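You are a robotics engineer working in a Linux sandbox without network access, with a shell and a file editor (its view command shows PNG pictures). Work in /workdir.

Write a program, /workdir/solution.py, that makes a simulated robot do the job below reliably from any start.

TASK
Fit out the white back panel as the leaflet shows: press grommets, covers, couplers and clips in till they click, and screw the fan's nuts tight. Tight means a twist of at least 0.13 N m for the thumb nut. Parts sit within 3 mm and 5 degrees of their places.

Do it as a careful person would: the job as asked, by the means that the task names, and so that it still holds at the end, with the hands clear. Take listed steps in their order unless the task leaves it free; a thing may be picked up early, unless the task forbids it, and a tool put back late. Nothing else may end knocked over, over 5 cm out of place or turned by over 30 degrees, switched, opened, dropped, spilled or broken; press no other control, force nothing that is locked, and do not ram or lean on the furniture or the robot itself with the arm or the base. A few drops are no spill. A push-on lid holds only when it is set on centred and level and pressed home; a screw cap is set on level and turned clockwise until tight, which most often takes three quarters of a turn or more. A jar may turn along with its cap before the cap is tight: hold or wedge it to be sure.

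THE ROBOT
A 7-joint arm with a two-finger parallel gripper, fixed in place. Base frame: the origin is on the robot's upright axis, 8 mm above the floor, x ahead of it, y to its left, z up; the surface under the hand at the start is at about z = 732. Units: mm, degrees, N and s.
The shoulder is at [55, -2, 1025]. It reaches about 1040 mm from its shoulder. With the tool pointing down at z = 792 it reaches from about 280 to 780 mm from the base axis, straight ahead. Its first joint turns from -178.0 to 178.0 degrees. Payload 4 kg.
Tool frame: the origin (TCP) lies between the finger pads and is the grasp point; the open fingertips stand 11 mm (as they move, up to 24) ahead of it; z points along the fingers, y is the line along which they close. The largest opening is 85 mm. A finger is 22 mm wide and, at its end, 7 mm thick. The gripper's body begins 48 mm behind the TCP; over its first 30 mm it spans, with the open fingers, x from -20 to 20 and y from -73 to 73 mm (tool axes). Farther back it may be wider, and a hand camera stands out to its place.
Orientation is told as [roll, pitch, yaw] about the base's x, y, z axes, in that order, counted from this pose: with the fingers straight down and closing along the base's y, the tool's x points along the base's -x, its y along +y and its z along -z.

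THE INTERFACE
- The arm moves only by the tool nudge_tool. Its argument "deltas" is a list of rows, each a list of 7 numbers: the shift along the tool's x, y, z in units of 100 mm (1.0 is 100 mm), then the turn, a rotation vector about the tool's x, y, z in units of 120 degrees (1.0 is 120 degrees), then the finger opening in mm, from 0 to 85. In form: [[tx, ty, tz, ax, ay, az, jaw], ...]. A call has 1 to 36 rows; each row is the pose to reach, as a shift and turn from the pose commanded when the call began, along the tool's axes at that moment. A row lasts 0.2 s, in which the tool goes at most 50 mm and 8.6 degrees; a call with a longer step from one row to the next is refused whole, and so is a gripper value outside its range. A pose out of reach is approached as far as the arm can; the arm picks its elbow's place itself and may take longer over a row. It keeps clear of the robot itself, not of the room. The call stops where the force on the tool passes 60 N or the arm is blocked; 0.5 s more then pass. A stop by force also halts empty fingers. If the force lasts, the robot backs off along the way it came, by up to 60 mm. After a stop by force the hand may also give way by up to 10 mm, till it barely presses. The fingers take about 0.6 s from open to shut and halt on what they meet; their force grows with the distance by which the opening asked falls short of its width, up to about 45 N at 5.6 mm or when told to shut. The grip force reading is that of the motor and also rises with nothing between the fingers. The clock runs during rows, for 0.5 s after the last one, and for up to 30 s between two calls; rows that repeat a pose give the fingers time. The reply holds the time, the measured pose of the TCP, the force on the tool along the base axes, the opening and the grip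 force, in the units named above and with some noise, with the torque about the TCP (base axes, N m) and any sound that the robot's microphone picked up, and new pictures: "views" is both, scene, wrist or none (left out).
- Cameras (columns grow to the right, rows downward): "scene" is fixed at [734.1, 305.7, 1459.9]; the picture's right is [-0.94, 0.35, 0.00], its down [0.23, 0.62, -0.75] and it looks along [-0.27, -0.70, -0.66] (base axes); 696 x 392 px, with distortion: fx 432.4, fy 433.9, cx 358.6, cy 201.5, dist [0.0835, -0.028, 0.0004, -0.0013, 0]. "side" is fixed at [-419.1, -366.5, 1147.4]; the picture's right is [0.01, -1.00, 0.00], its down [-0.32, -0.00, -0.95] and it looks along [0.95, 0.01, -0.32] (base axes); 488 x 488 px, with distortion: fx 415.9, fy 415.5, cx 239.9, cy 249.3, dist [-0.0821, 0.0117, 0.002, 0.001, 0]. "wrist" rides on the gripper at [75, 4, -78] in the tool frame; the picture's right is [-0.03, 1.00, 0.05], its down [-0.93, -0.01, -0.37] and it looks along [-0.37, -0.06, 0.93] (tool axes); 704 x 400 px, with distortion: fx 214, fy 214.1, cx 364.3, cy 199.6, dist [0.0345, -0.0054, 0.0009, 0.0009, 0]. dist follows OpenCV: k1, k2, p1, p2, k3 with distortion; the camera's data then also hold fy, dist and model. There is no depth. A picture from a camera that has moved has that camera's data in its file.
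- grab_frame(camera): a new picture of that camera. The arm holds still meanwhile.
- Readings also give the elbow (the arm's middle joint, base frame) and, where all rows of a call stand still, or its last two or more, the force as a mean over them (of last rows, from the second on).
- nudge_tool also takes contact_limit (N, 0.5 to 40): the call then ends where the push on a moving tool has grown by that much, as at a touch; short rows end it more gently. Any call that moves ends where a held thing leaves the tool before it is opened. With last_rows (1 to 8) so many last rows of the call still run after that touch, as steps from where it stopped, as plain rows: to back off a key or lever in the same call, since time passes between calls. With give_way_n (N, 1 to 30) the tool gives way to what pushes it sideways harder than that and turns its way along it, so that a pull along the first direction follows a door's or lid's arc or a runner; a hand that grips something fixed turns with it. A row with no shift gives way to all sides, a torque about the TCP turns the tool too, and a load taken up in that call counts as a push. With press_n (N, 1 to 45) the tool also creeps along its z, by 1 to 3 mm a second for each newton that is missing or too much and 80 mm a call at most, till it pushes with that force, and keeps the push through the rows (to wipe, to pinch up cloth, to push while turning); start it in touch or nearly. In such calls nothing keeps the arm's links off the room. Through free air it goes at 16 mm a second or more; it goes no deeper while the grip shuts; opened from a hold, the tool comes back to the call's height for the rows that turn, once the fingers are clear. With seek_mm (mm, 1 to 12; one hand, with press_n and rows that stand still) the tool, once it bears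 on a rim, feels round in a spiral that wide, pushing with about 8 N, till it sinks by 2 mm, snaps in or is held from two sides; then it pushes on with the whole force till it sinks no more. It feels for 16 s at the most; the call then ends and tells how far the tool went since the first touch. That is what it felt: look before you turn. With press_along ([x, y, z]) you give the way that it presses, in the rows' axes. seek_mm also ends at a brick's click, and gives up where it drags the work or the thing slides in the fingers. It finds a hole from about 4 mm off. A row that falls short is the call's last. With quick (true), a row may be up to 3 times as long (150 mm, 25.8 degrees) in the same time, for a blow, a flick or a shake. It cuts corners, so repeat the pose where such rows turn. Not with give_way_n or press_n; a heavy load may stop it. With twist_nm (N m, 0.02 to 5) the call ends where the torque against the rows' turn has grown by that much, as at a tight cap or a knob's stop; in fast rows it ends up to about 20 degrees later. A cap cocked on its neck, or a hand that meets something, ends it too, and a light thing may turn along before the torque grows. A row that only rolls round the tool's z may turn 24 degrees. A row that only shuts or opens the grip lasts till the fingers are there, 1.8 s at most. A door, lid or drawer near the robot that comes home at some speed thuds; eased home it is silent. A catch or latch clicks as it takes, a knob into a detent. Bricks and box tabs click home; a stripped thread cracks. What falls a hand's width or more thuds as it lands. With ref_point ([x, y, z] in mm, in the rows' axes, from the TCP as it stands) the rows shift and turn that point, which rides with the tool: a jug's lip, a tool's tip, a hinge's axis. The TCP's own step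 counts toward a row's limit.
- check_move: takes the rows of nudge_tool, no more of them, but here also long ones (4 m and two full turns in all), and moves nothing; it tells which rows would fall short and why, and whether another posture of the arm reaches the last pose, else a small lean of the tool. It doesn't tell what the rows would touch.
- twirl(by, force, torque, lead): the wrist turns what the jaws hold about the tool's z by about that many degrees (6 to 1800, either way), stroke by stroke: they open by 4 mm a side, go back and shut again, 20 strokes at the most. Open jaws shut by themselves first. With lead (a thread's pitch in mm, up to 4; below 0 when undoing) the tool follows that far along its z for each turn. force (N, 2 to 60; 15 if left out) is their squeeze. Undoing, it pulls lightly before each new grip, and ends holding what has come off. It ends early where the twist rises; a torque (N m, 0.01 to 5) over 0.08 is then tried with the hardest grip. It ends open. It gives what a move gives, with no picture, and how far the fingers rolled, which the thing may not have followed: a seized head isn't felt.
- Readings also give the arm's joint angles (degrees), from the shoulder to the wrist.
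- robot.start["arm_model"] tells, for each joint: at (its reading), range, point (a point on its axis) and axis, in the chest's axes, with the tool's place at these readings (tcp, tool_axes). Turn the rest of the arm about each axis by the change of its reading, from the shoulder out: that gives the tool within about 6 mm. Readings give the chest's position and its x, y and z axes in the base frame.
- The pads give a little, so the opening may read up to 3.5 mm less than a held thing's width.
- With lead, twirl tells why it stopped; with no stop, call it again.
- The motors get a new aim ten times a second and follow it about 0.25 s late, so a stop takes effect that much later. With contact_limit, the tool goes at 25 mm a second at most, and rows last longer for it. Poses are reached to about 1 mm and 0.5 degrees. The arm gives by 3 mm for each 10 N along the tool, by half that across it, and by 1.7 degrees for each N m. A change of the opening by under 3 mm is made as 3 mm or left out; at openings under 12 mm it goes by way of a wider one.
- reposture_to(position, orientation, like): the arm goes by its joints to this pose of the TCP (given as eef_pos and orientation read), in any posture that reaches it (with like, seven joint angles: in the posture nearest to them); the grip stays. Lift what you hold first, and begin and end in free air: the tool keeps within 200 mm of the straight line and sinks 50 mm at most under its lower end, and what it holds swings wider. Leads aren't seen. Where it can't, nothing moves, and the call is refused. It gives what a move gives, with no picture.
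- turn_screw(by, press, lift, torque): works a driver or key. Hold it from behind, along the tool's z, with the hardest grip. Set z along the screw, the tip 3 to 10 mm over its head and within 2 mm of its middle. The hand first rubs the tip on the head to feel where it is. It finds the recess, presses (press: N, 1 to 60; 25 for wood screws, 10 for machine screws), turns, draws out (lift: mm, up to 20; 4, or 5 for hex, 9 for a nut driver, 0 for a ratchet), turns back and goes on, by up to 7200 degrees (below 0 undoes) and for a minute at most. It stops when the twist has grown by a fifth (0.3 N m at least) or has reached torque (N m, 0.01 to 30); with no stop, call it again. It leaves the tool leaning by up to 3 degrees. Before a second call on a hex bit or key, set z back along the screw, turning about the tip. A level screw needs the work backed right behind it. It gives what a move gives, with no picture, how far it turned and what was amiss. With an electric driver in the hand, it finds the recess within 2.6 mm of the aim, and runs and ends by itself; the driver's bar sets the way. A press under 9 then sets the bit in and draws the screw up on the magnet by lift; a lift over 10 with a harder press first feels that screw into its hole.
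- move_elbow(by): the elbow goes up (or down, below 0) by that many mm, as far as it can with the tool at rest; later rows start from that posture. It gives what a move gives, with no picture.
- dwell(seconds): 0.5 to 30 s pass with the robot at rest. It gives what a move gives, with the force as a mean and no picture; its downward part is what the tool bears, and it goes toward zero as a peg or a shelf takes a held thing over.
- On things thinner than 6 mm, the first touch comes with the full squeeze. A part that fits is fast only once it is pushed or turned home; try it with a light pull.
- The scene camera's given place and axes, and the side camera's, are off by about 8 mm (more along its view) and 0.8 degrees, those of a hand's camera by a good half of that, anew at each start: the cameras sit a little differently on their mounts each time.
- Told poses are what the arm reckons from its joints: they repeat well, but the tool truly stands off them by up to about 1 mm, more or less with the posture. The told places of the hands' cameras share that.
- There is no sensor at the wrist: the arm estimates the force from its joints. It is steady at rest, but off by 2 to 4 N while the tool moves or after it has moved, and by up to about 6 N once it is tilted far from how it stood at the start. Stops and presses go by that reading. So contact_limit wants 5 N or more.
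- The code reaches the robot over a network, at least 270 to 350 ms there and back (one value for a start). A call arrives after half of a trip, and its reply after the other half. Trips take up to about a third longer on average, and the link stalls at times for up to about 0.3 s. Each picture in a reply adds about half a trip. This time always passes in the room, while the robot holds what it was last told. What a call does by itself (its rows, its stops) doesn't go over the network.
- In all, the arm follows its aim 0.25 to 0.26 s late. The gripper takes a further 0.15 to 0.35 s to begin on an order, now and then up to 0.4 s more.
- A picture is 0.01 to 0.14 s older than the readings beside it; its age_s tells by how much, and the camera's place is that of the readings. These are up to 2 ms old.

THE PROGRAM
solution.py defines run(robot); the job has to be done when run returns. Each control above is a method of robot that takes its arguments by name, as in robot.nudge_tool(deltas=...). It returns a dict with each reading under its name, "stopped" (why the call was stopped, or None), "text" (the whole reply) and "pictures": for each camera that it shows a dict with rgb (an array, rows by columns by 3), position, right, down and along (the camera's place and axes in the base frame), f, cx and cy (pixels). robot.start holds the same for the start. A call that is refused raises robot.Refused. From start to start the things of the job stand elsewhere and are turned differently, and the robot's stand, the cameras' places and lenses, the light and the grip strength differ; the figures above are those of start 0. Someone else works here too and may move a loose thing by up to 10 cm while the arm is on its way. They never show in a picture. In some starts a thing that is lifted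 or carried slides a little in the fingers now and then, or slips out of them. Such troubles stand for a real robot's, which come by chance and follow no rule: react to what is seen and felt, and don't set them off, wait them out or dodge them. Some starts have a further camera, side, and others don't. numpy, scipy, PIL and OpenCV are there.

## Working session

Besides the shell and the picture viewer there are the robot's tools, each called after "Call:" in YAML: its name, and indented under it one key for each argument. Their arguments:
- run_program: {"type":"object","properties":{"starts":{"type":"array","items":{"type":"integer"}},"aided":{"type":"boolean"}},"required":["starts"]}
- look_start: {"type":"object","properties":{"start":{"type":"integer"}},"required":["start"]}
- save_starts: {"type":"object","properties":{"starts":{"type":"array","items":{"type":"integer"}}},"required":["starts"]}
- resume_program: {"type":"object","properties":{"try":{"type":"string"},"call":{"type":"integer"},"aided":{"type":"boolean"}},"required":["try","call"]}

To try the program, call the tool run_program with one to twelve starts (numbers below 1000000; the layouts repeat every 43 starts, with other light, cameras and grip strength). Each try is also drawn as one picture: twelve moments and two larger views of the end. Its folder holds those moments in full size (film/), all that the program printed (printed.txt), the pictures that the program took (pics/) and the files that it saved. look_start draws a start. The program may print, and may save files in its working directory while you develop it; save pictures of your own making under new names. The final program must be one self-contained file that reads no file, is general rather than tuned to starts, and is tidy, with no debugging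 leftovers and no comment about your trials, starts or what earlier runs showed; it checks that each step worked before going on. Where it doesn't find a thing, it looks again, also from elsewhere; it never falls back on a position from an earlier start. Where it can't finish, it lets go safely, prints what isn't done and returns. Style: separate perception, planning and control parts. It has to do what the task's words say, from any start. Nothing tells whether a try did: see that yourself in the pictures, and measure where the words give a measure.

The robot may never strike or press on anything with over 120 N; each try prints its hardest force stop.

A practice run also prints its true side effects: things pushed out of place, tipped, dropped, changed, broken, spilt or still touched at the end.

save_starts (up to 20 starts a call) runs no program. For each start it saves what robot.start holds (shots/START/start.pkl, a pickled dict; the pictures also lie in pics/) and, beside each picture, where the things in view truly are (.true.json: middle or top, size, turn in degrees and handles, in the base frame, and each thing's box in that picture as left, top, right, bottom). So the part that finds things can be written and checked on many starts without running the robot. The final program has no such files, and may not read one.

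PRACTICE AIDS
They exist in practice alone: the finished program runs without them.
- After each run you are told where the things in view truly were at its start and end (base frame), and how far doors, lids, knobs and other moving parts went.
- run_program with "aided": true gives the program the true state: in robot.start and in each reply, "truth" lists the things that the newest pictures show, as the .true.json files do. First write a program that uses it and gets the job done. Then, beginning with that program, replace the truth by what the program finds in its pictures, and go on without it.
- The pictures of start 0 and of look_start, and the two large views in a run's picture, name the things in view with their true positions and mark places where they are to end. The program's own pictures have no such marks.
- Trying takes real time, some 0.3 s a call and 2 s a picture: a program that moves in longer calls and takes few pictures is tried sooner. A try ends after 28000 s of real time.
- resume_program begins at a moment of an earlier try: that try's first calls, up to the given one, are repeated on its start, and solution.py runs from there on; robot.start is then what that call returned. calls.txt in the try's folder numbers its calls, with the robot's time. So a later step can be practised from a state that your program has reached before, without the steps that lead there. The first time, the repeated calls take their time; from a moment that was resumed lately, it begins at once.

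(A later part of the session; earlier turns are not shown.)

```bash
cd /workdir && wc -l src/* dev/*.py && cat dev/build.sh
```

```text
    71 src/a_geom.py
    73 src/b_view.py
   150 src/c_shapes.py
    88 src/d_things.py
   145 src/e_fit.py
    95 src/f_panel.py
    91 src/g_hand.py
    81 src/h_locate.py
   144 src/i_search.py
   310 src/k_plan.py
   103 src/m_arm.py
   153 src/p_job.py
   265 src/q_job.py
    12 src/z_run.py
    20 dev/common.py
    31 dev/drops.py
    21 dev/lay.py
     9 dev/mont.py
    13 dev/rec.py
    17 dev/t1.py
    12 dev/t10.py
    14 dev/t11.py
    28 dev/t12.py
    13 dev/t13.py
    18 dev/t14.py
    26 dev/t15.py
    29 dev/t16.py
    18 dev/t17.py
     8 dev/t18.py
     8 dev/t19.py
    61 dev/t2.py
    14 dev/t20.py
    11 dev/t21.py
    25 dev/t22.py
    11 dev/t23.py
    14 dev/t3.py
    15 dev/t4.py
    19 dev/t5.py
     9 dev/t6.py
    14 dev/t7.py
    27 dev/t8.py
    11 dev/t9.py
    33 dev/x3.py
    37 dev/x4.py
     9 dev/x5.py
    39 dev/x6.py
    36 dev/xbase.py
    39 dev/xdev.py
     2 dev/xfull.py
  2492 total
#!/bin/bash
# usage: build.sh experiment.py  -> library + experiment ; build.sh -> final
cd /workdir
if [ -n "$1" ]; then cat src/[a-y]_*.py "$@" > solution.py; else cat src/[a-z]_*.py > solution.py; fi
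python3 -m py_compile solution.py
```

```bash
cd /workdir && cat src/a_geom.py src/b_view.py src/c_shapes.py src/d_things.py
```

```text
from functools import cached_property, lru_cache
from itertools import product

import cv2
import numpy as np
from scipy.optimize import least_squares
from scipy.spatial.transform import Rotation

# ======================================================================================
# Geometry: poses are 4 x 4 matrices, lengths mm, angles degrees
# ======================================================================================

UP = np.array([0.0, 0.0, 1.0])
TOOL_DOWN = np.diag([-1.0, 1.0, -1.0])


def pose(position=(0, 0, 0), rotation=np.eye(3)):
    T = np.eye(4)
    T[:3, :3] = rotation
    T[:3, 3] = position
    return T


def turn(vector):
    return Rotation.from_rotvec(np.asarray(vector, float), degrees=True).as_matrix()


def turn_of(rotation):
    return Rotation.from_matrix(rotation[:3, :3]).as_rotvec(degrees=True)


def flat(x, y, z, yaw=0.0):
    return pose((x, y, z), turn((0, 0, yaw)))


def twist(six):
    return pose(six[:3], turn(six[3:6]))


def inverse(T):
    return pose(-T[:3, :3].T @ T[:3, 3], T[:3, :3].T)


def apply(T, points):
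    return np.asarray(points, float) @ T[:3, :3].T + T[:3, 3]


def raised(T, by):
    return pose((0, 0, by)) @ T


def yaw_of(T):
    return np.degrees(np.arctan2(T[1, 0], T[0, 0]))


def tilt_of(T):
    return np.degrees(np.arccos(np.clip(T[2, 2], -1, 1)))


def wrap(angle, period=360.0):
    return (angle + period / 2) % period - period / 2


def norm(vector):
    return float(np.linalg.norm(vector))


def reading_pose(reply):
    angles = Rotation.from_euler("xyz", reply["orientation"], degrees=True)
    return pose(reply["eef_pos"], angles.as_matrix() @ TOOL_DOWN)


# ======================================================================================
# Perception 1: pictures
# ======================================================================================


class View:
    """A picture with its lens and the pose of its camera in the base frame."""

    def __init__(self, picture):
        self.rgb = np.asarray(picture["rgb"])[..., :3].astype(np.float32)
        self.height, self.width = self.rgb.shape[:2]
        axes = np.column_stack([picture["right"], picture["down"], picture["along"]])
        self.told = pose(picture["position"], Rotation.from_matrix(axes).as_matrix())
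        self.pose = self.told.copy()
        self.focal = np.array([picture["f"], picture.get("fy", picture["f"])], float)
        self.centre = np.array([picture["cx"], picture["cy"]], float)
        self.dist = np.zeros(5)
        given = np.asarray(picture.get("dist", []), float)[:5]
        self.dist[:len(given)] = given
        k1, k2, _, _, k3 = self.dist
        r2 = np.linspace(0, 9, 400)
        folds = 1 + 3 * k1 * r2 + 5 * k2 * r2 ** 2 + 7 * k3 * r2 ** 3 < 0.35
        self.widest = r2[np.argmax(folds)] if folds.any() else r2[-1]
        self.screens = []

    @property
    def eye(self):
        return self.pose[:3, 3]

    @cached_property
    def tones(self):
        return np.log(cv2.GaussianBlur(self.rgb, (0, 0), 1.0) + 12)

    def pixels(self, local):
        """Pixels of points given in the camera's frame, and whether the lens covers them."""
        depth = np.maximum(local[..., 2], 1.0)
        x, y = local[..., 0] / depth, local[..., 1] / depth
        r2 = x * x + y * y
        covered = (local[..., 2] > 1.0) & (r2 < self.widest)
        r2 = np.minimum(r2, self.widest)
        k1, k2, p1, p2, k3 = self.dist
        gain = 1 + r2 * (k1 + r2 * (k2 + r2 * k3))
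        u = x * gain + 2 * p1 * x * y + p2 * (r2 + 2 * x * x)
        v = y * gain + p1 * (r2 + 2 * y * y) + 2 * p2 * x * y
        return np.stack([u, v], -1) * self.focal + self.centre, covered

    def project(self, points):
        return self.pixels(apply(inverse(self.pose), points))

    def rays(self, uv):
        """The directions, in the base frame, in which these pixels look."""
        lens = np.array([[self.focal[0], 0, self.centre[0]], [0, self.focal[1], self.centre[1]], [0, 0, 1]])
        xy = cv2.undistortPoints(np.asarray(uv, float).reshape(-1, 1, 2), lens, self.dist)[:, 0]
        return np.column_stack([xy, np.ones(len(xy))]) @ self.pose[:3, :3].T

    def shows(self, uv, margin=3):
        return ((uv[..., 0] > margin) & (uv[..., 0] < self.width - 1 - margin)
                & (uv[..., 1] > margin) & (uv[..., 1] < self.height - 1 - margin))

    def sample(self, uv, image=None):
        uv = np.asarray(uv, np.float32)
        grid = uv if uv.ndim == 3 else uv[None]
        out = cv2.remap(self.rgb if image is None else image, grid[..., 0], grid[..., 1],
                        cv2.INTER_CUBIC, borderMode=cv2.BORDER_REPLICATE)
        return out if uv.ndim == 3 else out[0]

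    def plan(self, frame, xs, ys):
        """The picture as it would lie on the plane z = 0 of a frame, and where it is valid."""
        gx, gy = np.meshgrid(xs, ys)
        uv, covered = self.project(apply(frame, np.dstack([gx, gy, np.zeros_like(gx)])))
        return self.sample(uv), covered & self.shows(uv, 1)


# ======================================================================================
# Perception 2: shapes, made of upright cylinders and boxes with marks on their faces
# ======================================================================================

SPACING = 1.2


def segment(start, end, spacing=SPACING):
    """Samples of a straight edge, as rows of point and direction."""
    start, end = np.asarray(start, float), np.asarray(end, float)
    length = norm(end - start)
    inset = min(0.9, 0.4 * length) / length
    along = np.linspace(inset, 1 - inset, max(2, int(length / spacing)))[:, None]
    return np.hstack([start + along * (end - start), np.tile((end - start) / length, (len(along), 1))])


def ring(diameter, z, at=(0, 0), spacing=SPACING):
    a = np.linspace(0, 2 * np.pi, max(16, int(np.pi * diameter / spacing)), endpoint=False)
    r = diameter / 2
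    return np.column_stack([at[0] + r * np.cos(a), at[1] + r * np.sin(a), np.full(len(a), z),
                            -np.sin(a), np.cos(a), np.zeros(len(a))])


def corners(width, depth, z, at=(0, 0)):
    return np.array([[at[0] + i * width / 2, at[1] + j * depth / 2, z]
                     for i, j in ((-1, -1), (1, -1), (1, 1), (-1, 1))])


def oblong(width, depth, z, at=(0, 0), spacing=SPACING):
    c = corners(width, depth, z, at)
    return np.vstack([segment(c[i], c[(i + 1) % 4], spacing) for i in range(4)])


def slab_span(origins, steps, low, high):
    steps = np.where(np.abs(steps) < 1e-9, 1e-9, steps)
    a, b = (low - origins) / steps, (high - origins) / steps
    return np.minimum(a, b), np.maximum(a, b)


def outside(excess):
    """Signed distance from how far points lie beyond a solid along each of its measures."""
    return np.linalg.norm(np.maximum(excess, 0), axis=1) + np.minimum(excess.max(1), 0)


class Box:
    def __init__(self, width, depth, low, high, at=(0, 0), spacing=SPACING):
        self.low = np.array([at[0] - width / 2, at[1] - depth / 2, low], float)
        self.high = np.array([at[0] + width / 2, at[1] + depth / 2, high], float)
        bottom, top = corners(width, depth, low, at), corners(width, depth, high, at)
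        self.hull = np.vstack([bottom, top])
        self.rims = np.vstack([oblong(width, depth, low, at, spacing), oblong(width, depth, high, at, spacing)]
                              + [segment(a, b, spacing) for a, b in zip(bottom, top)])

    def edges(self, eye):
        return self.rims

    def span(self, origins, steps, halo):
        enter, leave = slab_span(origins, steps, self.low - halo, self.high + halo)
        return enter.max(1), leave.min(1)

    def distance(self, points):
        return outside(np.maximum(self.low - points, points - self.high))


class Cylinder:
    def __init__(self, diameter, low, high, at=(0, 0), spacing=SPACING):
        self.radius, self.low, self.high, self.at = diameter / 2, low, high, np.array(at, float)
        self.rims = np.vstack([ring(diameter, z, at, spacing) for z in (low, high)])
        self.hull = np.vstack([ring(diameter, z, at, 5)[:, :3] for z in (low, high)])

    def edges(self, eye):
        toward = eye[:2] - self.at
        if norm(toward) <= self.radius:
            return self.rims
        middle, half = np.arctan2(toward[1], toward[0]), np.arccos(self.radius / norm(toward))
        feet = [self.at + self.radius * np.array([np.cos(a), np.sin(a)]) for a in (middle - half, middle + half)]
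        return np.vstack([self.rims] + [segment((*foot, self.low), (*foot, self.high)) for foot in feet])

    def span(self, origins, steps, halo):
        enter, leave = slab_span(origins[:, 2], steps[:, 2], self.low - halo, self.high + halo)
        o, d = origins[:, :2] - self.at, steps[:, :2]
        a, b = (d * d).sum(1) + 1e-9, (o * d).sum(1)
        root = np.sqrt(np.maximum(b * b - a * ((o * o).sum(1) - (self.radius + halo) ** 2), 0))
        return np.maximum(enter, (-b - root) / a), np.minimum(leave, (-b + root) / a)

    def distance(self, points):
        radial = np.hypot(*(points[:, :2] - self.at).T) - self.radius
        return outside(np.column_stack([radial, np.maximum(self.low - points[:, 2], points[:, 2] - self.high)]))


def extruded(profile, width):
    """Edges of an outline in y and z that is drawn out along x."""
    ends = [[(x, y, z) for y, z in profile] for x in (-width / 2, width / 2)]
    return np.vstack([segment(end[i - 1], end[i]) for end in ends for i in range(len(end))]
                     + [segment(a, b) for a, b in zip(*ends)])


class Shape:
    """fillers are solids that hide things but whose edges are given among the marks.
    halo: how far beyond its faces the shape is taken to hide other things."""

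    def __init__(self, solids, marks=(), fillers=(), halo=0.6):
        self.edged, self.solids, self.halo = solids, [*solids, *fillers], halo
        self.marks = np.vstack(list(marks) + [np.zeros((0, 6))])
        self.hull = np.vstack([solid.hull for solid in self.solids])
        self.skin = np.vstack([self.hull] + [solid.rims[::2, :3] for solid in self.solids])
        self.middle = (self.hull.min(0) + self.hull.max(0)) / 2
        self.radius = np.linalg.norm(self.hull - self.middle, axis=1).max()

    def distance(self, T, points):
        local = apply(inverse(T), points)
        return np.min([solid.distance(local) for solid in self.solids], axis=0)

    def entry(self, T, starts, ends, halo):
        """How far along each stretch it first meets this shape, standing at T; inf if not at all."""
        back = inverse(T)
        origins = apply(back, starts)
        steps = apply(back, ends) - origins
        spans = [solid.span(origins, steps, halo) for solid in self.solids]
        return np.min([np.where(np.maximum(a, 0) < np.minimum(b, 1), a, np.inf) for a, b in spans], axis=0)

    def edges(self, T, eye):
        """The edges that face the eye, as points and directions in the shape's frame."""
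        local = apply(inverse(T), eye)
        samples = np.vstack([self.marks] + [solid.edges(local) for solid in self.edged])
        samples = samples[np.isinf(self.entry(T, apply(T, samples[:, :3]), eye, -0.05))]
        return samples[:, :3], samples[:, 3:]


def hidden(points, eye, screens, halo=0.0):
    """Which points the screens (shape, pose) hide from the eye."""
    mask = np.zeros(len(points), bool)
    rays = (points - eye) / np.linalg.norm(points - eye, axis=1, keepdims=True)
    for shape, T in screens:
        offset = apply(T, shape.middle) - eye
        near = offset @ offset - (rays @ offset) ** 2 < (shape.radius + halo + 2) ** 2
        if near.any():
            mask[near] |= np.isfinite(shape.entry(T, points[near], eye, shape.halo + halo))
    return mask


def clearance(shape, T, obstacles, enough=15.0):
    """The least distance from a shape at T to the obstacles (shape, pose), counted up to enough."""
    least = enough
    skin, middle = apply(T, shape.skin), apply(T, shape.middle)[None]
    for other, place in obstacles:
        if least > -1 and other.distance(place, middle)[0] < shape.radius + least:
            least = min(least, other.distance(place, skin).min(), shape.distance(T, apply(place, other.hull)).min())
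    return float(least)

# ======================================================================================
# The things of the job. A part's origin is the middle of the face on which it seats;
# the panel's is the middle of its top, with y away from the robot.
# ======================================================================================

PANEL_SIZE = (300.0, 150.0)
PANEL_HOLES = {
    "large grommet": ((-100, 28), (40.9,)), "small grommet": ((-20, 28), (30.9,)),
    "fan": ((85, 25), (33.0,)), "aerial coupler": ((-115, -43), (16.9,)),
    "network coupler": ((-65, -43), (17.0, 21.0)), "video coupler": ((-12, -43), (27.0, 13.0)),
    "clip 1": ((35, -47), (7.0, 11.0)), "clip 2": ((80, -47), (7.0, 11.0)), "clip 3": ((125, -47), (7.0, 11.0)),
}
STUD_PLACES = ((65, 5), (105, 45))
STUD_TOP = 34.0
STUDS = Shape([Cylinder(4, 0, STUD_TOP, at) for at in STUD_PLACES])
TRAY_LEVEL = -12.0
BENCH_LEVEL = -28.0
TRAY_PLACES = ((-285, -10), (285, -10))
TRAY_SIZE = (170.0, 220.0)
TRAY = Shape([Box(*TRAY_SIZE, BENCH_LEVEL - TRAY_LEVEL, 0, spacing=4)], halo=-1)
CRADLE = Shape([Box(*PANEL_SIZE, -5, 0, spacing=4), Box(330, 180, BENCH_LEVEL, -5, spacing=4)], halo=-1)
BENCH = Shape([Box(3000, 3000, BENCH_LEVEL - 100, BENCH_LEVEL, spacing=1000)], halo=-1)
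BENCH_AREA = ((-430, 490), (-265, 230))
LEAFLET_SLOPE = 63.0
NEAREST_LEAFLET = 102.0
SQUARE = [(i, j) for i in (-20, 20) for j in (-20, 20)]
MESH = [(i * 8.5, j * 8.5) for i in (-1.5, -0.5, 0.5, 1.5) for j in (-1.5, -0.5, 0.5, 1.5)]
CLIP_PROFILE = [(side * y, z) for side in (1, -1)
                for y, z in [(11, 0), (11, 16), (3.2, 16), (3.2, 13), (6, 13), (6, 4)][::side]]


class Kind:
    """size: the head across x and y; sides: the heights between which the fingers can hold it;
    period: the turn after which it looks the same (0 if round); bore: the opening in its middle."""

    def __init__(self, name, size, sides, period, shape, bore=0):
        self.name, self.size, self.sides, self.period, self.shape, self.bore = name, size, sides, period, shape, bore
        self.top = max(shape.hull[:, 2].max(), shape.marks[:, 2].max(initial=0))
        self.peg = -shape.hull[:, 2].min()
        self.symmetries = [flat(0, 0, 0, yaw) for yaw in np.arange(0, 360, period or 15)]


KINDS = {kind.name: kind for kind in (
    Kind("large grommet", (48, 48), (0, 8), 0,
         Shape([Cylinder(48, 0, 8), Cylinder(40, -11, 0)], [ring(32.6, 8), ring(32.6, -11)]), 32.6),
    Kind("small grommet", (38, 38), (0, 8), 0,
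         Shape([Cylinder(38, 0, 8), Cylinder(30, -11, 0)], [ring(22.6, 8), ring(22.6, -11)]), 22.6),
    Kind("large cover", (44, 44), (0, 8), 0,
         Shape([Cylinder(44, 0, 8), Cylinder(32, -7, 0)], [ring(40, 10), ring(22, 10)], [Cylinder(40, 8, 10)])),
    Kind("small cover", (34, 34), (0, 8), 0,
         Shape([Cylinder(34, 0, 8), Cylinder(22, -7, 0)], [ring(30, 10), ring(16.4, 10)], [Cylinder(30, 8, 10)])),
    Kind("aerial coupler", (22, 22), (0, 8), 0,
         Shape([Cylinder(21.6, 0, 8.5), Cylinder(10, 8.5, 16), Cylinder(16, -11, 0)])),
    Kind("network coupler", (21, 25), (0, 11), 180,
         Shape([Box(21, 25, 0, 11), Box(16, 20, -11, 0)], [oblong(11.5, 10.5, 11)])),
    Kind("video coupler", (31, 17), (0, 11), 180,
         Shape([Box(31, 17, 0, 11), Box(26, 12, -11, 0)], [oblong(15.5, 5.5, 11)])),
    Kind("clip", (14, 22), (0, 16), 180,
         Shape([Box(6, 10, -10, 0)], [extruded(CLIP_PROFILE, 14)],
               [Box(14, 22, 0, 4)] + [Box(14, 5, 3, 16, (0, y)) for y in (-8.5, 8.5)]
               + [Box(14, 7.8, 13, 16, (0, y)) for y in (-7.1, 7.1)])),
    Kind("fan", (50, 50), (0, 15), 90,
         Shape([Box(50, 50, 0, 15)], [ring(43, 15), ring(14, 15)] + [ring(5, z, at) for at in SQUARE for z in (0, 15)])),
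    Kind("guard", (50, 50), (0, 9), 90,
         Shape([Box(50, 50, 0, 9)], [oblong(6.5, 6.5, z, at, 3) for at in MESH for z in (0, 9)]
               + [ring(5, z, at) for at in SQUARE for z in (0, 9)])),
    Kind("nut", (18, 18), (4, 13), 0,
         Shape([Cylinder(17.7, 4, 13), Cylinder(12, 0, 4)], [ring(4.4, 13), ring(4.4, 0)])),
)}

# The leaflet's steps in their order: part, kind, its place on the panel, and the part that it sits on.
STEPS = (
    ("large grommet", "large grommet", (-100, 28, 0), None),
    ("small grommet", "small grommet", (-20, 28, 0), None),
    ("large cover", "large cover", (-100, 28, 8), "large grommet"),
    ("small cover", "small cover", (-20, 28, 8), "small grommet"),
    ("aerial coupler", "aerial coupler", (-115, -43, 0), None),
    ("network coupler", "network coupler", (-65, -43, 0), None),
    ("video coupler", "video coupler", (-12, -43, 0), None),
    ("clip 1", "clip", (35, -47, 0), None),
    ("clip 2", "clip", (80, -47, 0), None),
    ("clip 3", "clip", (125, -47, 0), None),
    ("fan", "fan", (85, 25, 0), None),
    ("guard", "guard", (85, 25, 15), "fan"),
    ("nut 1", "nut", (65, 5, 24), "guard"),
    ("nut 2", "nut", (105, 45, 24), "guard"),
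)
```

```bash
cd /workdir && cat src/e_fit.py src/f_panel.py src/g_hand.py src/h_locate.py
```

```text
# ======================================================================================
# Perception 3: fitting shapes to pictures
# ======================================================================================


def image_normals(view, points, directions):
    """Pixels of edge samples, their unit normals in the picture and whether they are in view."""
    uv, covered = view.project(points)
    along = view.project(points + 0.2 * directions)[0] - uv
    normals = np.column_stack([along[:, 1], -along[:, 0]])
    normals /= np.linalg.norm(normals, axis=1, keepdims=True) + 1e-9
    return uv, normals, covered & view.shows(uv)


def find_edges(view, uv, normals, reach, signed=False):
    """Offset along each normal to the likeliest edge, and that edge's contrast.
    With signed, only edges that get darker along the normal count."""
    step = 0.25
    s = np.arange(-reach - 1.0, reach + 1.0 + step / 2, step)
    line = uv[:, None] + s[None, :, None] * normals[:, None]
    across = 0.8 * np.column_stack([-normals[:, 1], normals[:, 0]])[:, None]
    profile = (view.sample(line) + view.sample(line + across) + view.sample(line - across)) / 3
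    change = profile[:, 6:] - profile[:, :-6]
    contrast = np.maximum(-change.mean(2), 0) if signed else np.sqrt((change ** 2).mean(2))
    before, here, after = contrast[:, :-2], contrast[:, 1:-1], contrast[:, 2:]
    s = s[4:-4]
    merit = np.where((here >= before) & (here > after), here * np.exp(-(s / reach) ** 2), 0)
    rows, best = np.arange(len(uv)), merit.argmax(1)
    a, b, c = before[rows, best], here[rows, best], after[rows, best]
    offset = s[best] + step * np.clip(0.5 * (a - c) / np.minimum(a - 2 * b + c, -1e-6), -1, 1)
    return offset, np.where(merit[rows, best] > 0, b, 0)


class Match:
    """Edge samples of a model, tied to the edges found for them in one view."""

    def __init__(self, view, T, points, directions, reach, signed=False):
        uv, normals, seen = image_normals(view, apply(T, points), directions @ T[:3, :3].T)
        self.view, self.points, self.normals = view, points[seen], normals[seen]
        self.offset = self.contrast = np.zeros(0)
        if seen.any():
            self.offset, self.contrast = find_edges(view, uv[seen], self.normals, reach, signed)
        self.found = uv[seen] + self.offset[:, None] * self.normals
        least = 25.0 if signed else 3.0
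        self.weight = np.clip((self.contrast - least) / (least + 9.0), 0, 1)

    def errors(self, in_camera):
        uv = self.view.pixels(apply(in_camera, self.points))[0]
        return ((uv - self.found) * self.normals).sum(1)


def solve_pose(matches, T, give, scale, anchor):
    """The pose that suits the matches best. give: how far it may depart from the anchor
    along and about the anchor's axes (0 holds it)."""
    give = np.asarray(give, float)
    free = give > 0
    change = inverse(anchor) @ T
    state = np.r_[change[:3, 3], turn_of(change)] * free
    cameras = [inverse(match.view.pose) @ anchor for match in matches]
    weight = np.concatenate([match.weight for match in matches])

    def errors(x):
        moved = twist(x)
        return np.concatenate([match.errors(camera @ moved) for match, camera in zip(matches, cameras)])

    for _ in range(3):
        e = errors(state)
        slope = np.column_stack([(errors(state + 0.01 * axis) - e) / 0.01 for axis in np.eye(6)[free]])
        w = weight / (1 + (e / scale) ** 2)
        stiffness = 1 / give[free] ** 2
        state[free] -= np.linalg.solve((slope.T * w) @ slope + np.diag(stiffness),
                                       (slope.T * w) @ e + stiffness * state[free])
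    return anchor @ twist(state)


def visible_edges(view, shape, T, screens):
    """The shape's edges that none of the screens (shape, pose) hides."""
    points, directions = shape.edges(T, view.eye)
    keep = ~hidden(apply(T, points), view.eye, [*screens, *view.screens])
    return points[keep], directions[keep]


def edges_in_view(view, shape, T, screens):
    uv, covered = view.project(apply(T, visible_edges(view, shape, T, screens)[0]))
    return int(np.sum(covered & view.shows(uv)))


def fit_shape(views, shape, T, give, screens, reaches=(3, 2, 1.5, 1.2)):
    """Refine a shape's pose. Returns it and the share of its outline that the pictures bear out."""
    anchor = T
    for reach in (*reaches, None):
        matches = [Match(view, T, *visible_edges(view, shape, T, screens), reach or 1.5) for view in views]
        if sum(len(match.points) for match in matches) < 20:
            return T, 0.0
        if reach:
            T = solve_pose(matches, T, give, reach / 3, anchor)
    agree = np.concatenate([(np.abs(match.offset) < 0.8) * np.clip(match.contrast / 4 - 0.75, 0, 1)
                            for match in matches])
    return T, float(agree.mean())


def grain_field(rgb, valid, blur):
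    """Edge direction (as doubled angle) times a saturating strength, for each pixel."""
    smooth = cv2.GaussianBlur(np.sqrt(np.maximum(rgb, 0) + 8), (0, 0), 0.7)
    gx, gy = (cv2.Sobel(smooth, cv2.CV_32F, i, j, ksize=3) / 8 for i, j in ((1, 0), (0, 1)))
    xx, yy, xy = (gx * gx).mean(2), (gy * gy).mean(2), (gx * gy).mean(2)
    field = np.dstack([xx - yy, 2 * xy]) / (xx + yy + 0.12 ** 2)[..., None]
    field[cv2.erode(valid.astype(np.uint8), np.ones((3, 3), np.uint8)) == 0] = 0
    return cv2.GaussianBlur(field, (0, 0), blur)


def peaks(score, count, apart):
    score, found = score.copy(), []
    for _ in range(count):
        row, column = np.unravel_index(score.argmax(), score.shape)
        found.append((row, column, float(score[row, column])))
        score[max(row - apart, 0):row + apart + 1, max(column - apart, 0):column + apart + 1] = -9
    return found


def propose(view, kind, frame, half, count):
    """Likely poses of an upright part that seats on the frame's plane, within half (x, y) of its origin."""
    cell = 0.75
    rim = int(np.hypot(*kind.size) / 2 / cell) + 2
    xs, ys = (np.arange(-int(h / cell) - rim, int(h / cell) + rim + 1) * cell for h in half)
    samples = np.vstack([kind.shape.marks] + [solid.rims for solid in kind.shape.edged])
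    samples = samples[np.abs(samples[:, 5]) < 0.5]
    levels, counts = np.unique(samples[samples[:, 2] > 7.5, 2], return_counts=True)
    yaws = np.arange(0, kind.period, 5.0) if kind.period else [0.0]
    scores = 0
    for level in levels[counts > 0.15 * counts.sum()]:
        field = grain_field(*view.plan(frame @ flat(0, 0, level), xs, ys), blur=0.8)
        face = samples[samples[:, 2] == level]
        maps = []
        for yaw in yaws:
            spot = np.round(face[:, :3] @ turn((0, 0, yaw)).T / cell).astype(int) + rim
            angle = 2 * (np.arctan2(face[:, 4], face[:, 3]) + np.radians(yaw + 90))
            stencil = np.zeros((2 * rim + 1, 2 * rim + 1, 2), np.float32)
            np.add.at(stencil, (spot[:, 1], spot[:, 0]), np.column_stack([np.cos(angle), np.sin(angle)]))
            maps.append(cv2.matchTemplate(field, stencil, cv2.TM_CCORR))
        scores = scores + np.array(maps)
    return [frame @ flat(xs[column + rim], ys[row + rim], 0, yaws[scores[:, row, column].argmax()])
            for row, column, _ in peaks(scores.max(0), count, int(4 / cell))]


# ======================================================================================
# Perception 4: the panel, and the hand camera's true seat
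# ======================================================================================

SEARCH_HEIGHT = 768.0
PANEL_GIVE = (30, 30, 30, 5, 5, 10)


def panel_edges():
    """Edge samples of the panel's top; each has the white on its left."""
    outline = oblong(*PANEL_SIZE, 0, spacing=4.0)
    holes = np.vstack([ring(size[0], 0, at, 1.5) if len(size) == 1 else oblong(*size, 0, at)
                       for at, size in PANEL_HOLES.values()])
    samples = np.vstack([outline, holes * [1, 1, 1, -1, -1, -1]])
    return samples[:, :3], samples[:, 3:]


def match_panel(view, T, reach, screens=()):
    points, directions = panel_edges()
    keep = ~hidden(apply(T, points), view.eye, [(STUDS, T), *screens, *view.screens], 1.0)
    return Match(view, T, points[keep], -directions[keep], reach, signed=True)


def fit_panel(view, T, reaches, give=PANEL_GIVE, screens=()):
    """Refine the panel's pose. Returns it and the share of its edges that the picture bears out."""
    anchor = T
    for reach in reaches:
        match = match_panel(view, T, reach, screens)
        if match.weight.sum() < 40:
            return T, 0.0
        T = solve_pose([match], T, give, reach / 4, anchor)
    match = match_panel(view, T, 2, screens)
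    return T, float(np.mean((np.abs(match.offset) < 1.0) & (match.weight > 0))) if len(match.points) else 0.0


def panel_stencil(yaw, cell):
    half = int(195 / cell)
    grid = np.arange(-3 * half - 1, 3 * half + 2) * cell / 3
    x, y, _ = np.moveaxis(np.dstack([*np.meshgrid(grid, grid), np.zeros((len(grid),) * 2)]) @ turn((0, 0, yaw)), 2, 0)
    beyond = np.maximum(np.abs(x) - PANEL_SIZE[0] / 2, np.abs(y) - PANEL_SIZE[1] / 2)
    stencil = np.where(beyond < 0, np.where(beyond > -12, 1.0, 0.25), np.where(beyond < 12, -1.0, 0.0))
    for at, size in PANEL_HOLES.values():
        stencil[np.hypot(x - at[0], y - at[1]) < np.mean(size) / 2] = -2.5
    stencil -= (beyond < 12) * stencil.sum() / (beyond < 12).sum()
    return cv2.resize(stencil.astype(np.float32), (2 * half + 1,) * 2, interpolation=cv2.INTER_AREA)


def search_panel(view, middle, half, height):
    """The likeliest panel within half of middle (x, y) at about that height, and its share."""
    cell = 5.0
    grid = np.arange(-half - 200, half + 200, cell)
    rgb, valid = view.plan(flat(*middle, height), grid, grid)
    if valid.sum() < 500:
        return None, 0.0
    light = np.log(np.maximum(rgb.min(2), 0) + 20)
    light[~valid] = np.median(light[valid])
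    yaws = np.arange(0, 360, 4.0)
    scores = np.array([cv2.matchTemplate(light, panel_stencil(yaw, cell), cv2.TM_CCORR) for yaw in yaws])
    rim = (len(grid) - scores.shape[1]) // 2
    fits = []
    for row, column, _ in peaks(scores.max(0), 3, 10):
        for flip in (0, 180):
            guess = flat(middle[0] + grid[column + rim], middle[1] + grid[row + rim], height,
                         yaws[scores[:, row, column].argmax()] + flip)
            px = np.mean(view.focal) / norm(guess[:3, 3] - view.eye)
            reaches = [max(2.0, mm * px) for mm in (12, 9, 6, 4, 2, 1)]
            T, share = fit_panel(view, guess, reaches, (30, 30, 15, 1, 1, 10))
            fits.append((share * holes_dark(view, T), T))
    share, T = max(fits, key=lambda fit: fit[0])
    return T, share


def holes_dark(view, T):
    """The share of the panel's large holes that look darker than the top beside them."""
    middles = np.array([(*at, 0) for at, size in PANEL_HOLES.values() if min(size) > 12])
    uv, covered = view.project(apply(T, middles))
    beside = view.project(apply(T, middles * [1, 0, 0] + [0, -15, 0]))[0]
    dark = view.sample(uv).mean(1) < 0.75 * view.sample(beside).mean(1)
    return float(np.mean(dark & covered & view.shows(uv)))


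def calibrate(views, sightings):
    """From the panel as sighted in views from several poses: the camera's true seat relative
    to its told one, the panel's pose, and the mean misfit in mm."""
    seen = [inverse(view.pose) @ T for view, T in zip(views, sightings)]
    first = sightings[0]

    def misfit(x):
        gaps = [inverse(first @ twist(x[6:])) @ view.told @ twist(x[:6]) @ local for view, local in zip(views, seen)]
        return np.concatenate([np.r_[gap[:3, 3], 2.5 * turn_of(gap)] for gap in gaps])

    best = least_squares(misfit, np.zeros(12), loss="soft_l1", f_scale=0.5)
    return twist(best.x[:6]), first @ twist(best.x[6:]), float(np.abs(best.fun).mean())



# ======================================================================================
# The hand's own shape, and the scene as it is known
# ======================================================================================

PAD_WIDTH = 22.0
PALM = Shape([Box(40, 146, -98, -48, spacing=5)])


def tip_reach(gap):
    """How far the fingertips stand ahead of the TCP at this opening."""
    return np.sqrt(57.15 ** 2 - (gap / 2 - 4.9) ** 2) - 32.7


@lru_cache(maxsize=None)
def fingers(gap):
    tip = tip_reach(gap)
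    links = ((PAD_WIDTH, 7, 0, 0, 38, 1.2), (18, 7, 7, 8, 38, 2), (38, 34, 0, 38, 72, 4))
    return Shape([Box(width, thick, tip - far, tip - near, (0, side * (gap / 2 + out + thick / 2)), spacing)
                  for width, thick, out, near, far, spacing in links for side in (-1, 1)])


def housing(eye):
    """The gripper's body, the wrist and what they carry; the camera's lens is at eye in the tool frame."""
    return Shape([*PALM.solids, Cylinder(78, -350, -96, spacing=5),
                  Box(24, 36, -116, -76, (-41, 0), spacing=4), Box(48, 92, -162, -133, (58, 0), spacing=5),
                  Box(36, 32, eye[2] - 33, eye[2] + 3, eye[:2], spacing=4)])


class Part:
    """pose is None while it isn't known; lead then is where the part was last known to be.
    missed is set when a hunt for it has failed; slot is where it was first seen; entry is how far over its place it meets its hole or stud."""

    def __init__(self, name, kind, place, base):
        self.name, self.kind, self.place, self.base = name, KINDS[kind], place, base
        self.pose = self.lead = self.slot = None
        self.entry = self.kind.peg or STUD_TOP - place[2]
        self.done = self.missed = False

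    def lose(self, lead):
        self.pose, self.lead = None, lead


class Scene:
    def __init__(self, panel):
        self.panel = panel
        self.trays = [panel @ flat(*at, TRAY_LEVEL) for at in TRAY_PLACES]
        self.boards = [(BENCH, panel), (CRADLE, panel)] + [(TRAY, tray) for tray in self.trays]
        self.leaflet = self.leaflet_at(NEAREST_LEAFLET, 0)
        self.parts = [Part(*step) for step in STEPS]

    def leaflet_at(self, y, yaw):
        """The zone that the leaflet takes up if its foot crosses the panel's y axis there."""
        xs = np.arange(-340.0, 341.0)
        xs = xs[y + xs * np.sin(np.radians(yaw)) >= min(y, NEAREST_LEAFLET)]
        zone = Shape([Box(np.ptp(xs), 300, -100, 3, (xs.mean(), 150), spacing=1000)])
        return zone, self.panel @ flat(0, y, BENCH_LEVEL, yaw) @ twist((0, 0, 0, LEAFLET_SLOPE, 0, 0))

    def others(self, part=None):
        """All known parts but this one."""
        return [(other.kind.shape, other.pose) for other in self.parts if other is not part and other.pose is not None]

    def solids(self, part=None):
        return [*self.boards, (STUDS, self.panel), *self.others(part)]

    def obstacles(self, part=None):
        return [*self.solids(part), self.leaflet]

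    def goal(self, part):
        return self.panel @ flat(*part.place)

    def entered(self, part):
        """Whether the part is in its hole or on its studs."""
        offset = inverse(self.goal(part)) @ part.pose
        return norm(offset[:2, 3]) < 2.5 and tilt_of(offset) < 9 and -3 < offset[2, 3] < part.entry - 3

    def heights(self, xy, solids):
        """The height of the topmost of the solids at each place."""
        above, below = (np.column_stack([xy, np.full(len(xy), self.panel[2, 3] + z)]) for z in (100, -100))
        return above[:, 2] - 200 * np.min([shape.entry(T, above, below, 0) for shape, T in solids], axis=0)

    def in_holes(self, xy, margin):
        """Which places lie in a hole of the panel or a slot of a tray."""
        inside = np.zeros(len(xy), bool)
        for part in self.parts:
            for T in (part.slot, self.goal(part)) if part.kind.peg else ():
                if T is not None:
                    depth = np.full(len(xy), T[2, 3] - part.kind.peg / 2)
                    inside |= part.kind.shape.distance(T, np.column_stack([xy, depth])) < min(margin, 3)
        return inside


# ======================================================================================
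# Perception 5: parts on the trays, in the fingers and in their places
# ======================================================================================

SURE = 0.58


def upright_give(kind, height=1.0):
    return (5, 5, height, 0, 0, 8 if kind.period else 0)


def nearest_alike(kind, T, other):
    """Of the poses in which the part looks the same as at T, the one turned least from the other."""
    return min((T @ S for S in kind.symmetries), key=lambda alike: norm(turn_of(inverse(other) @ alike)))


def find_leaflet(views, scene):
    """The line along which the leaflet stands on the bench, as its y and yaw in the panel's frame,
    or None. The paper is less red than the wood before it."""
    xs, ys = np.arange(-110, 111, 2.0), np.arange(85, 300, 2.0)
    x, y = np.meshgrid(xs, ys)
    bench = scene.panel @ flat(0, 0, BENCH_LEVEL)
    points = apply(bench, np.column_stack([x.ravel(), y.ravel(), np.zeros(x.size)]))
    samples = []
    for view in views:
        rgb, valid = view.plan(bench, xs, ys)
        valid &= ~hidden(points, view.eye, [*view.screens, *scene.boards[1:]], 3).reshape(x.shape)
        samples.append(np.column_stack([x[valid], y[valid], np.log((rgb[..., 2] + 10) / (rgb[..., 0] + 10))[valid]]))
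    x, y, blue = np.vstack(samples).T
    best = (0.08, None)
    for yaw in np.arange(-20, 20.5, 1.0):
        across = np.clip((y - x * np.tan(np.radians(yaw))) / 2, 0, None).astype(int)
        sums, counts = (np.convolve(np.bincount(across, weights, 200), np.ones(7))[:200] for weights in (blue, None))
        rise = np.where(np.minimum(counts[7:], counts[:-7]) > 250,
                        (sums / (counts + 1e-6))[7:] - (sums / (counts + 1e-6))[:-7], 0)
        if rise.max() > best[0]:
            best = (rise.max(), (2.0 * (rise.argmax() + 1), yaw))
    return best[1]


def tray_fits(views, tray, screens):
    """What may stand upright on a tray or in its slots, as (merit, kind, pose).
    Large shapes get a lead, since small ones can be read into their patterns."""
    fits = []
    for kind in KINDS.values():
        for view in views:
            for guess in propose(view, kind, tray, np.array(TRAY_SIZE) / 2, 6):
                T, share = fit_shape(views, kind.shape, guess, upright_give(kind), screens)
                if share > SURE - 0.05 and abs(T[2, 3] - tray[2, 3]) < 1.8:
                    fits.append((share + max(kind.size) / 200, kind, T))
    return fits


def assign(scene, fits):
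    """Give the best fits that don't overlap to the parts of their kinds."""
    for _, kind, T in sorted(fits, key=lambda fit: -fit[0]):
        waiting = [part for part in scene.parts if part.kind is kind and part.pose is None]
        if waiting and clearance(kind.shape, T, scene.others()) > 1:
            part = waiting[0]
            part.pose = part.slot = nearest_alike(kind, T, scene.goal(part))


def find_in_hand(view, kind, tool, in_tool):
    """Where a part sits in the fingers, in the tool frame, and the share of it that is seen.
    One picture hardly tells the distance; that is settled by taking a slide to go downward."""
    expected = tool @ in_tool
    middle = apply(expected, (0, 0, np.mean(kind.sides)))
    fits = []
    for slide in (0, 2, 4, 6.5, 9):
        for pivot in (0, -9, 9, -20, 20):
            moved = pose(middle - slide * UP, turn(pivot * tool[:3, 1])) @ pose(-middle) @ expected
            T, share = fit_shape([view], kind.shape, moved, (4, 4, 4, 3, 3, 2 if kind.period else 0), [])
            fits.append((share - 0.004 * slide - 0.008 * abs(pivot), T))
    share, T = max(fits, key=lambda fit: fit[0])
    ray = apply(T, (0, 0, kind.top)) - view.eye
    weights = np.array([1 / 0.4, 1 / 0.4, 1 / 4.0])
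    shift = apply(T, (0, 0, np.mean(kind.sides))) - middle
    along = -np.dot(weights * shift, weights * ray) / np.dot(weights * ray, weights * ray)
    return inverse(tool) @ pose(along * ray) @ T, share
```

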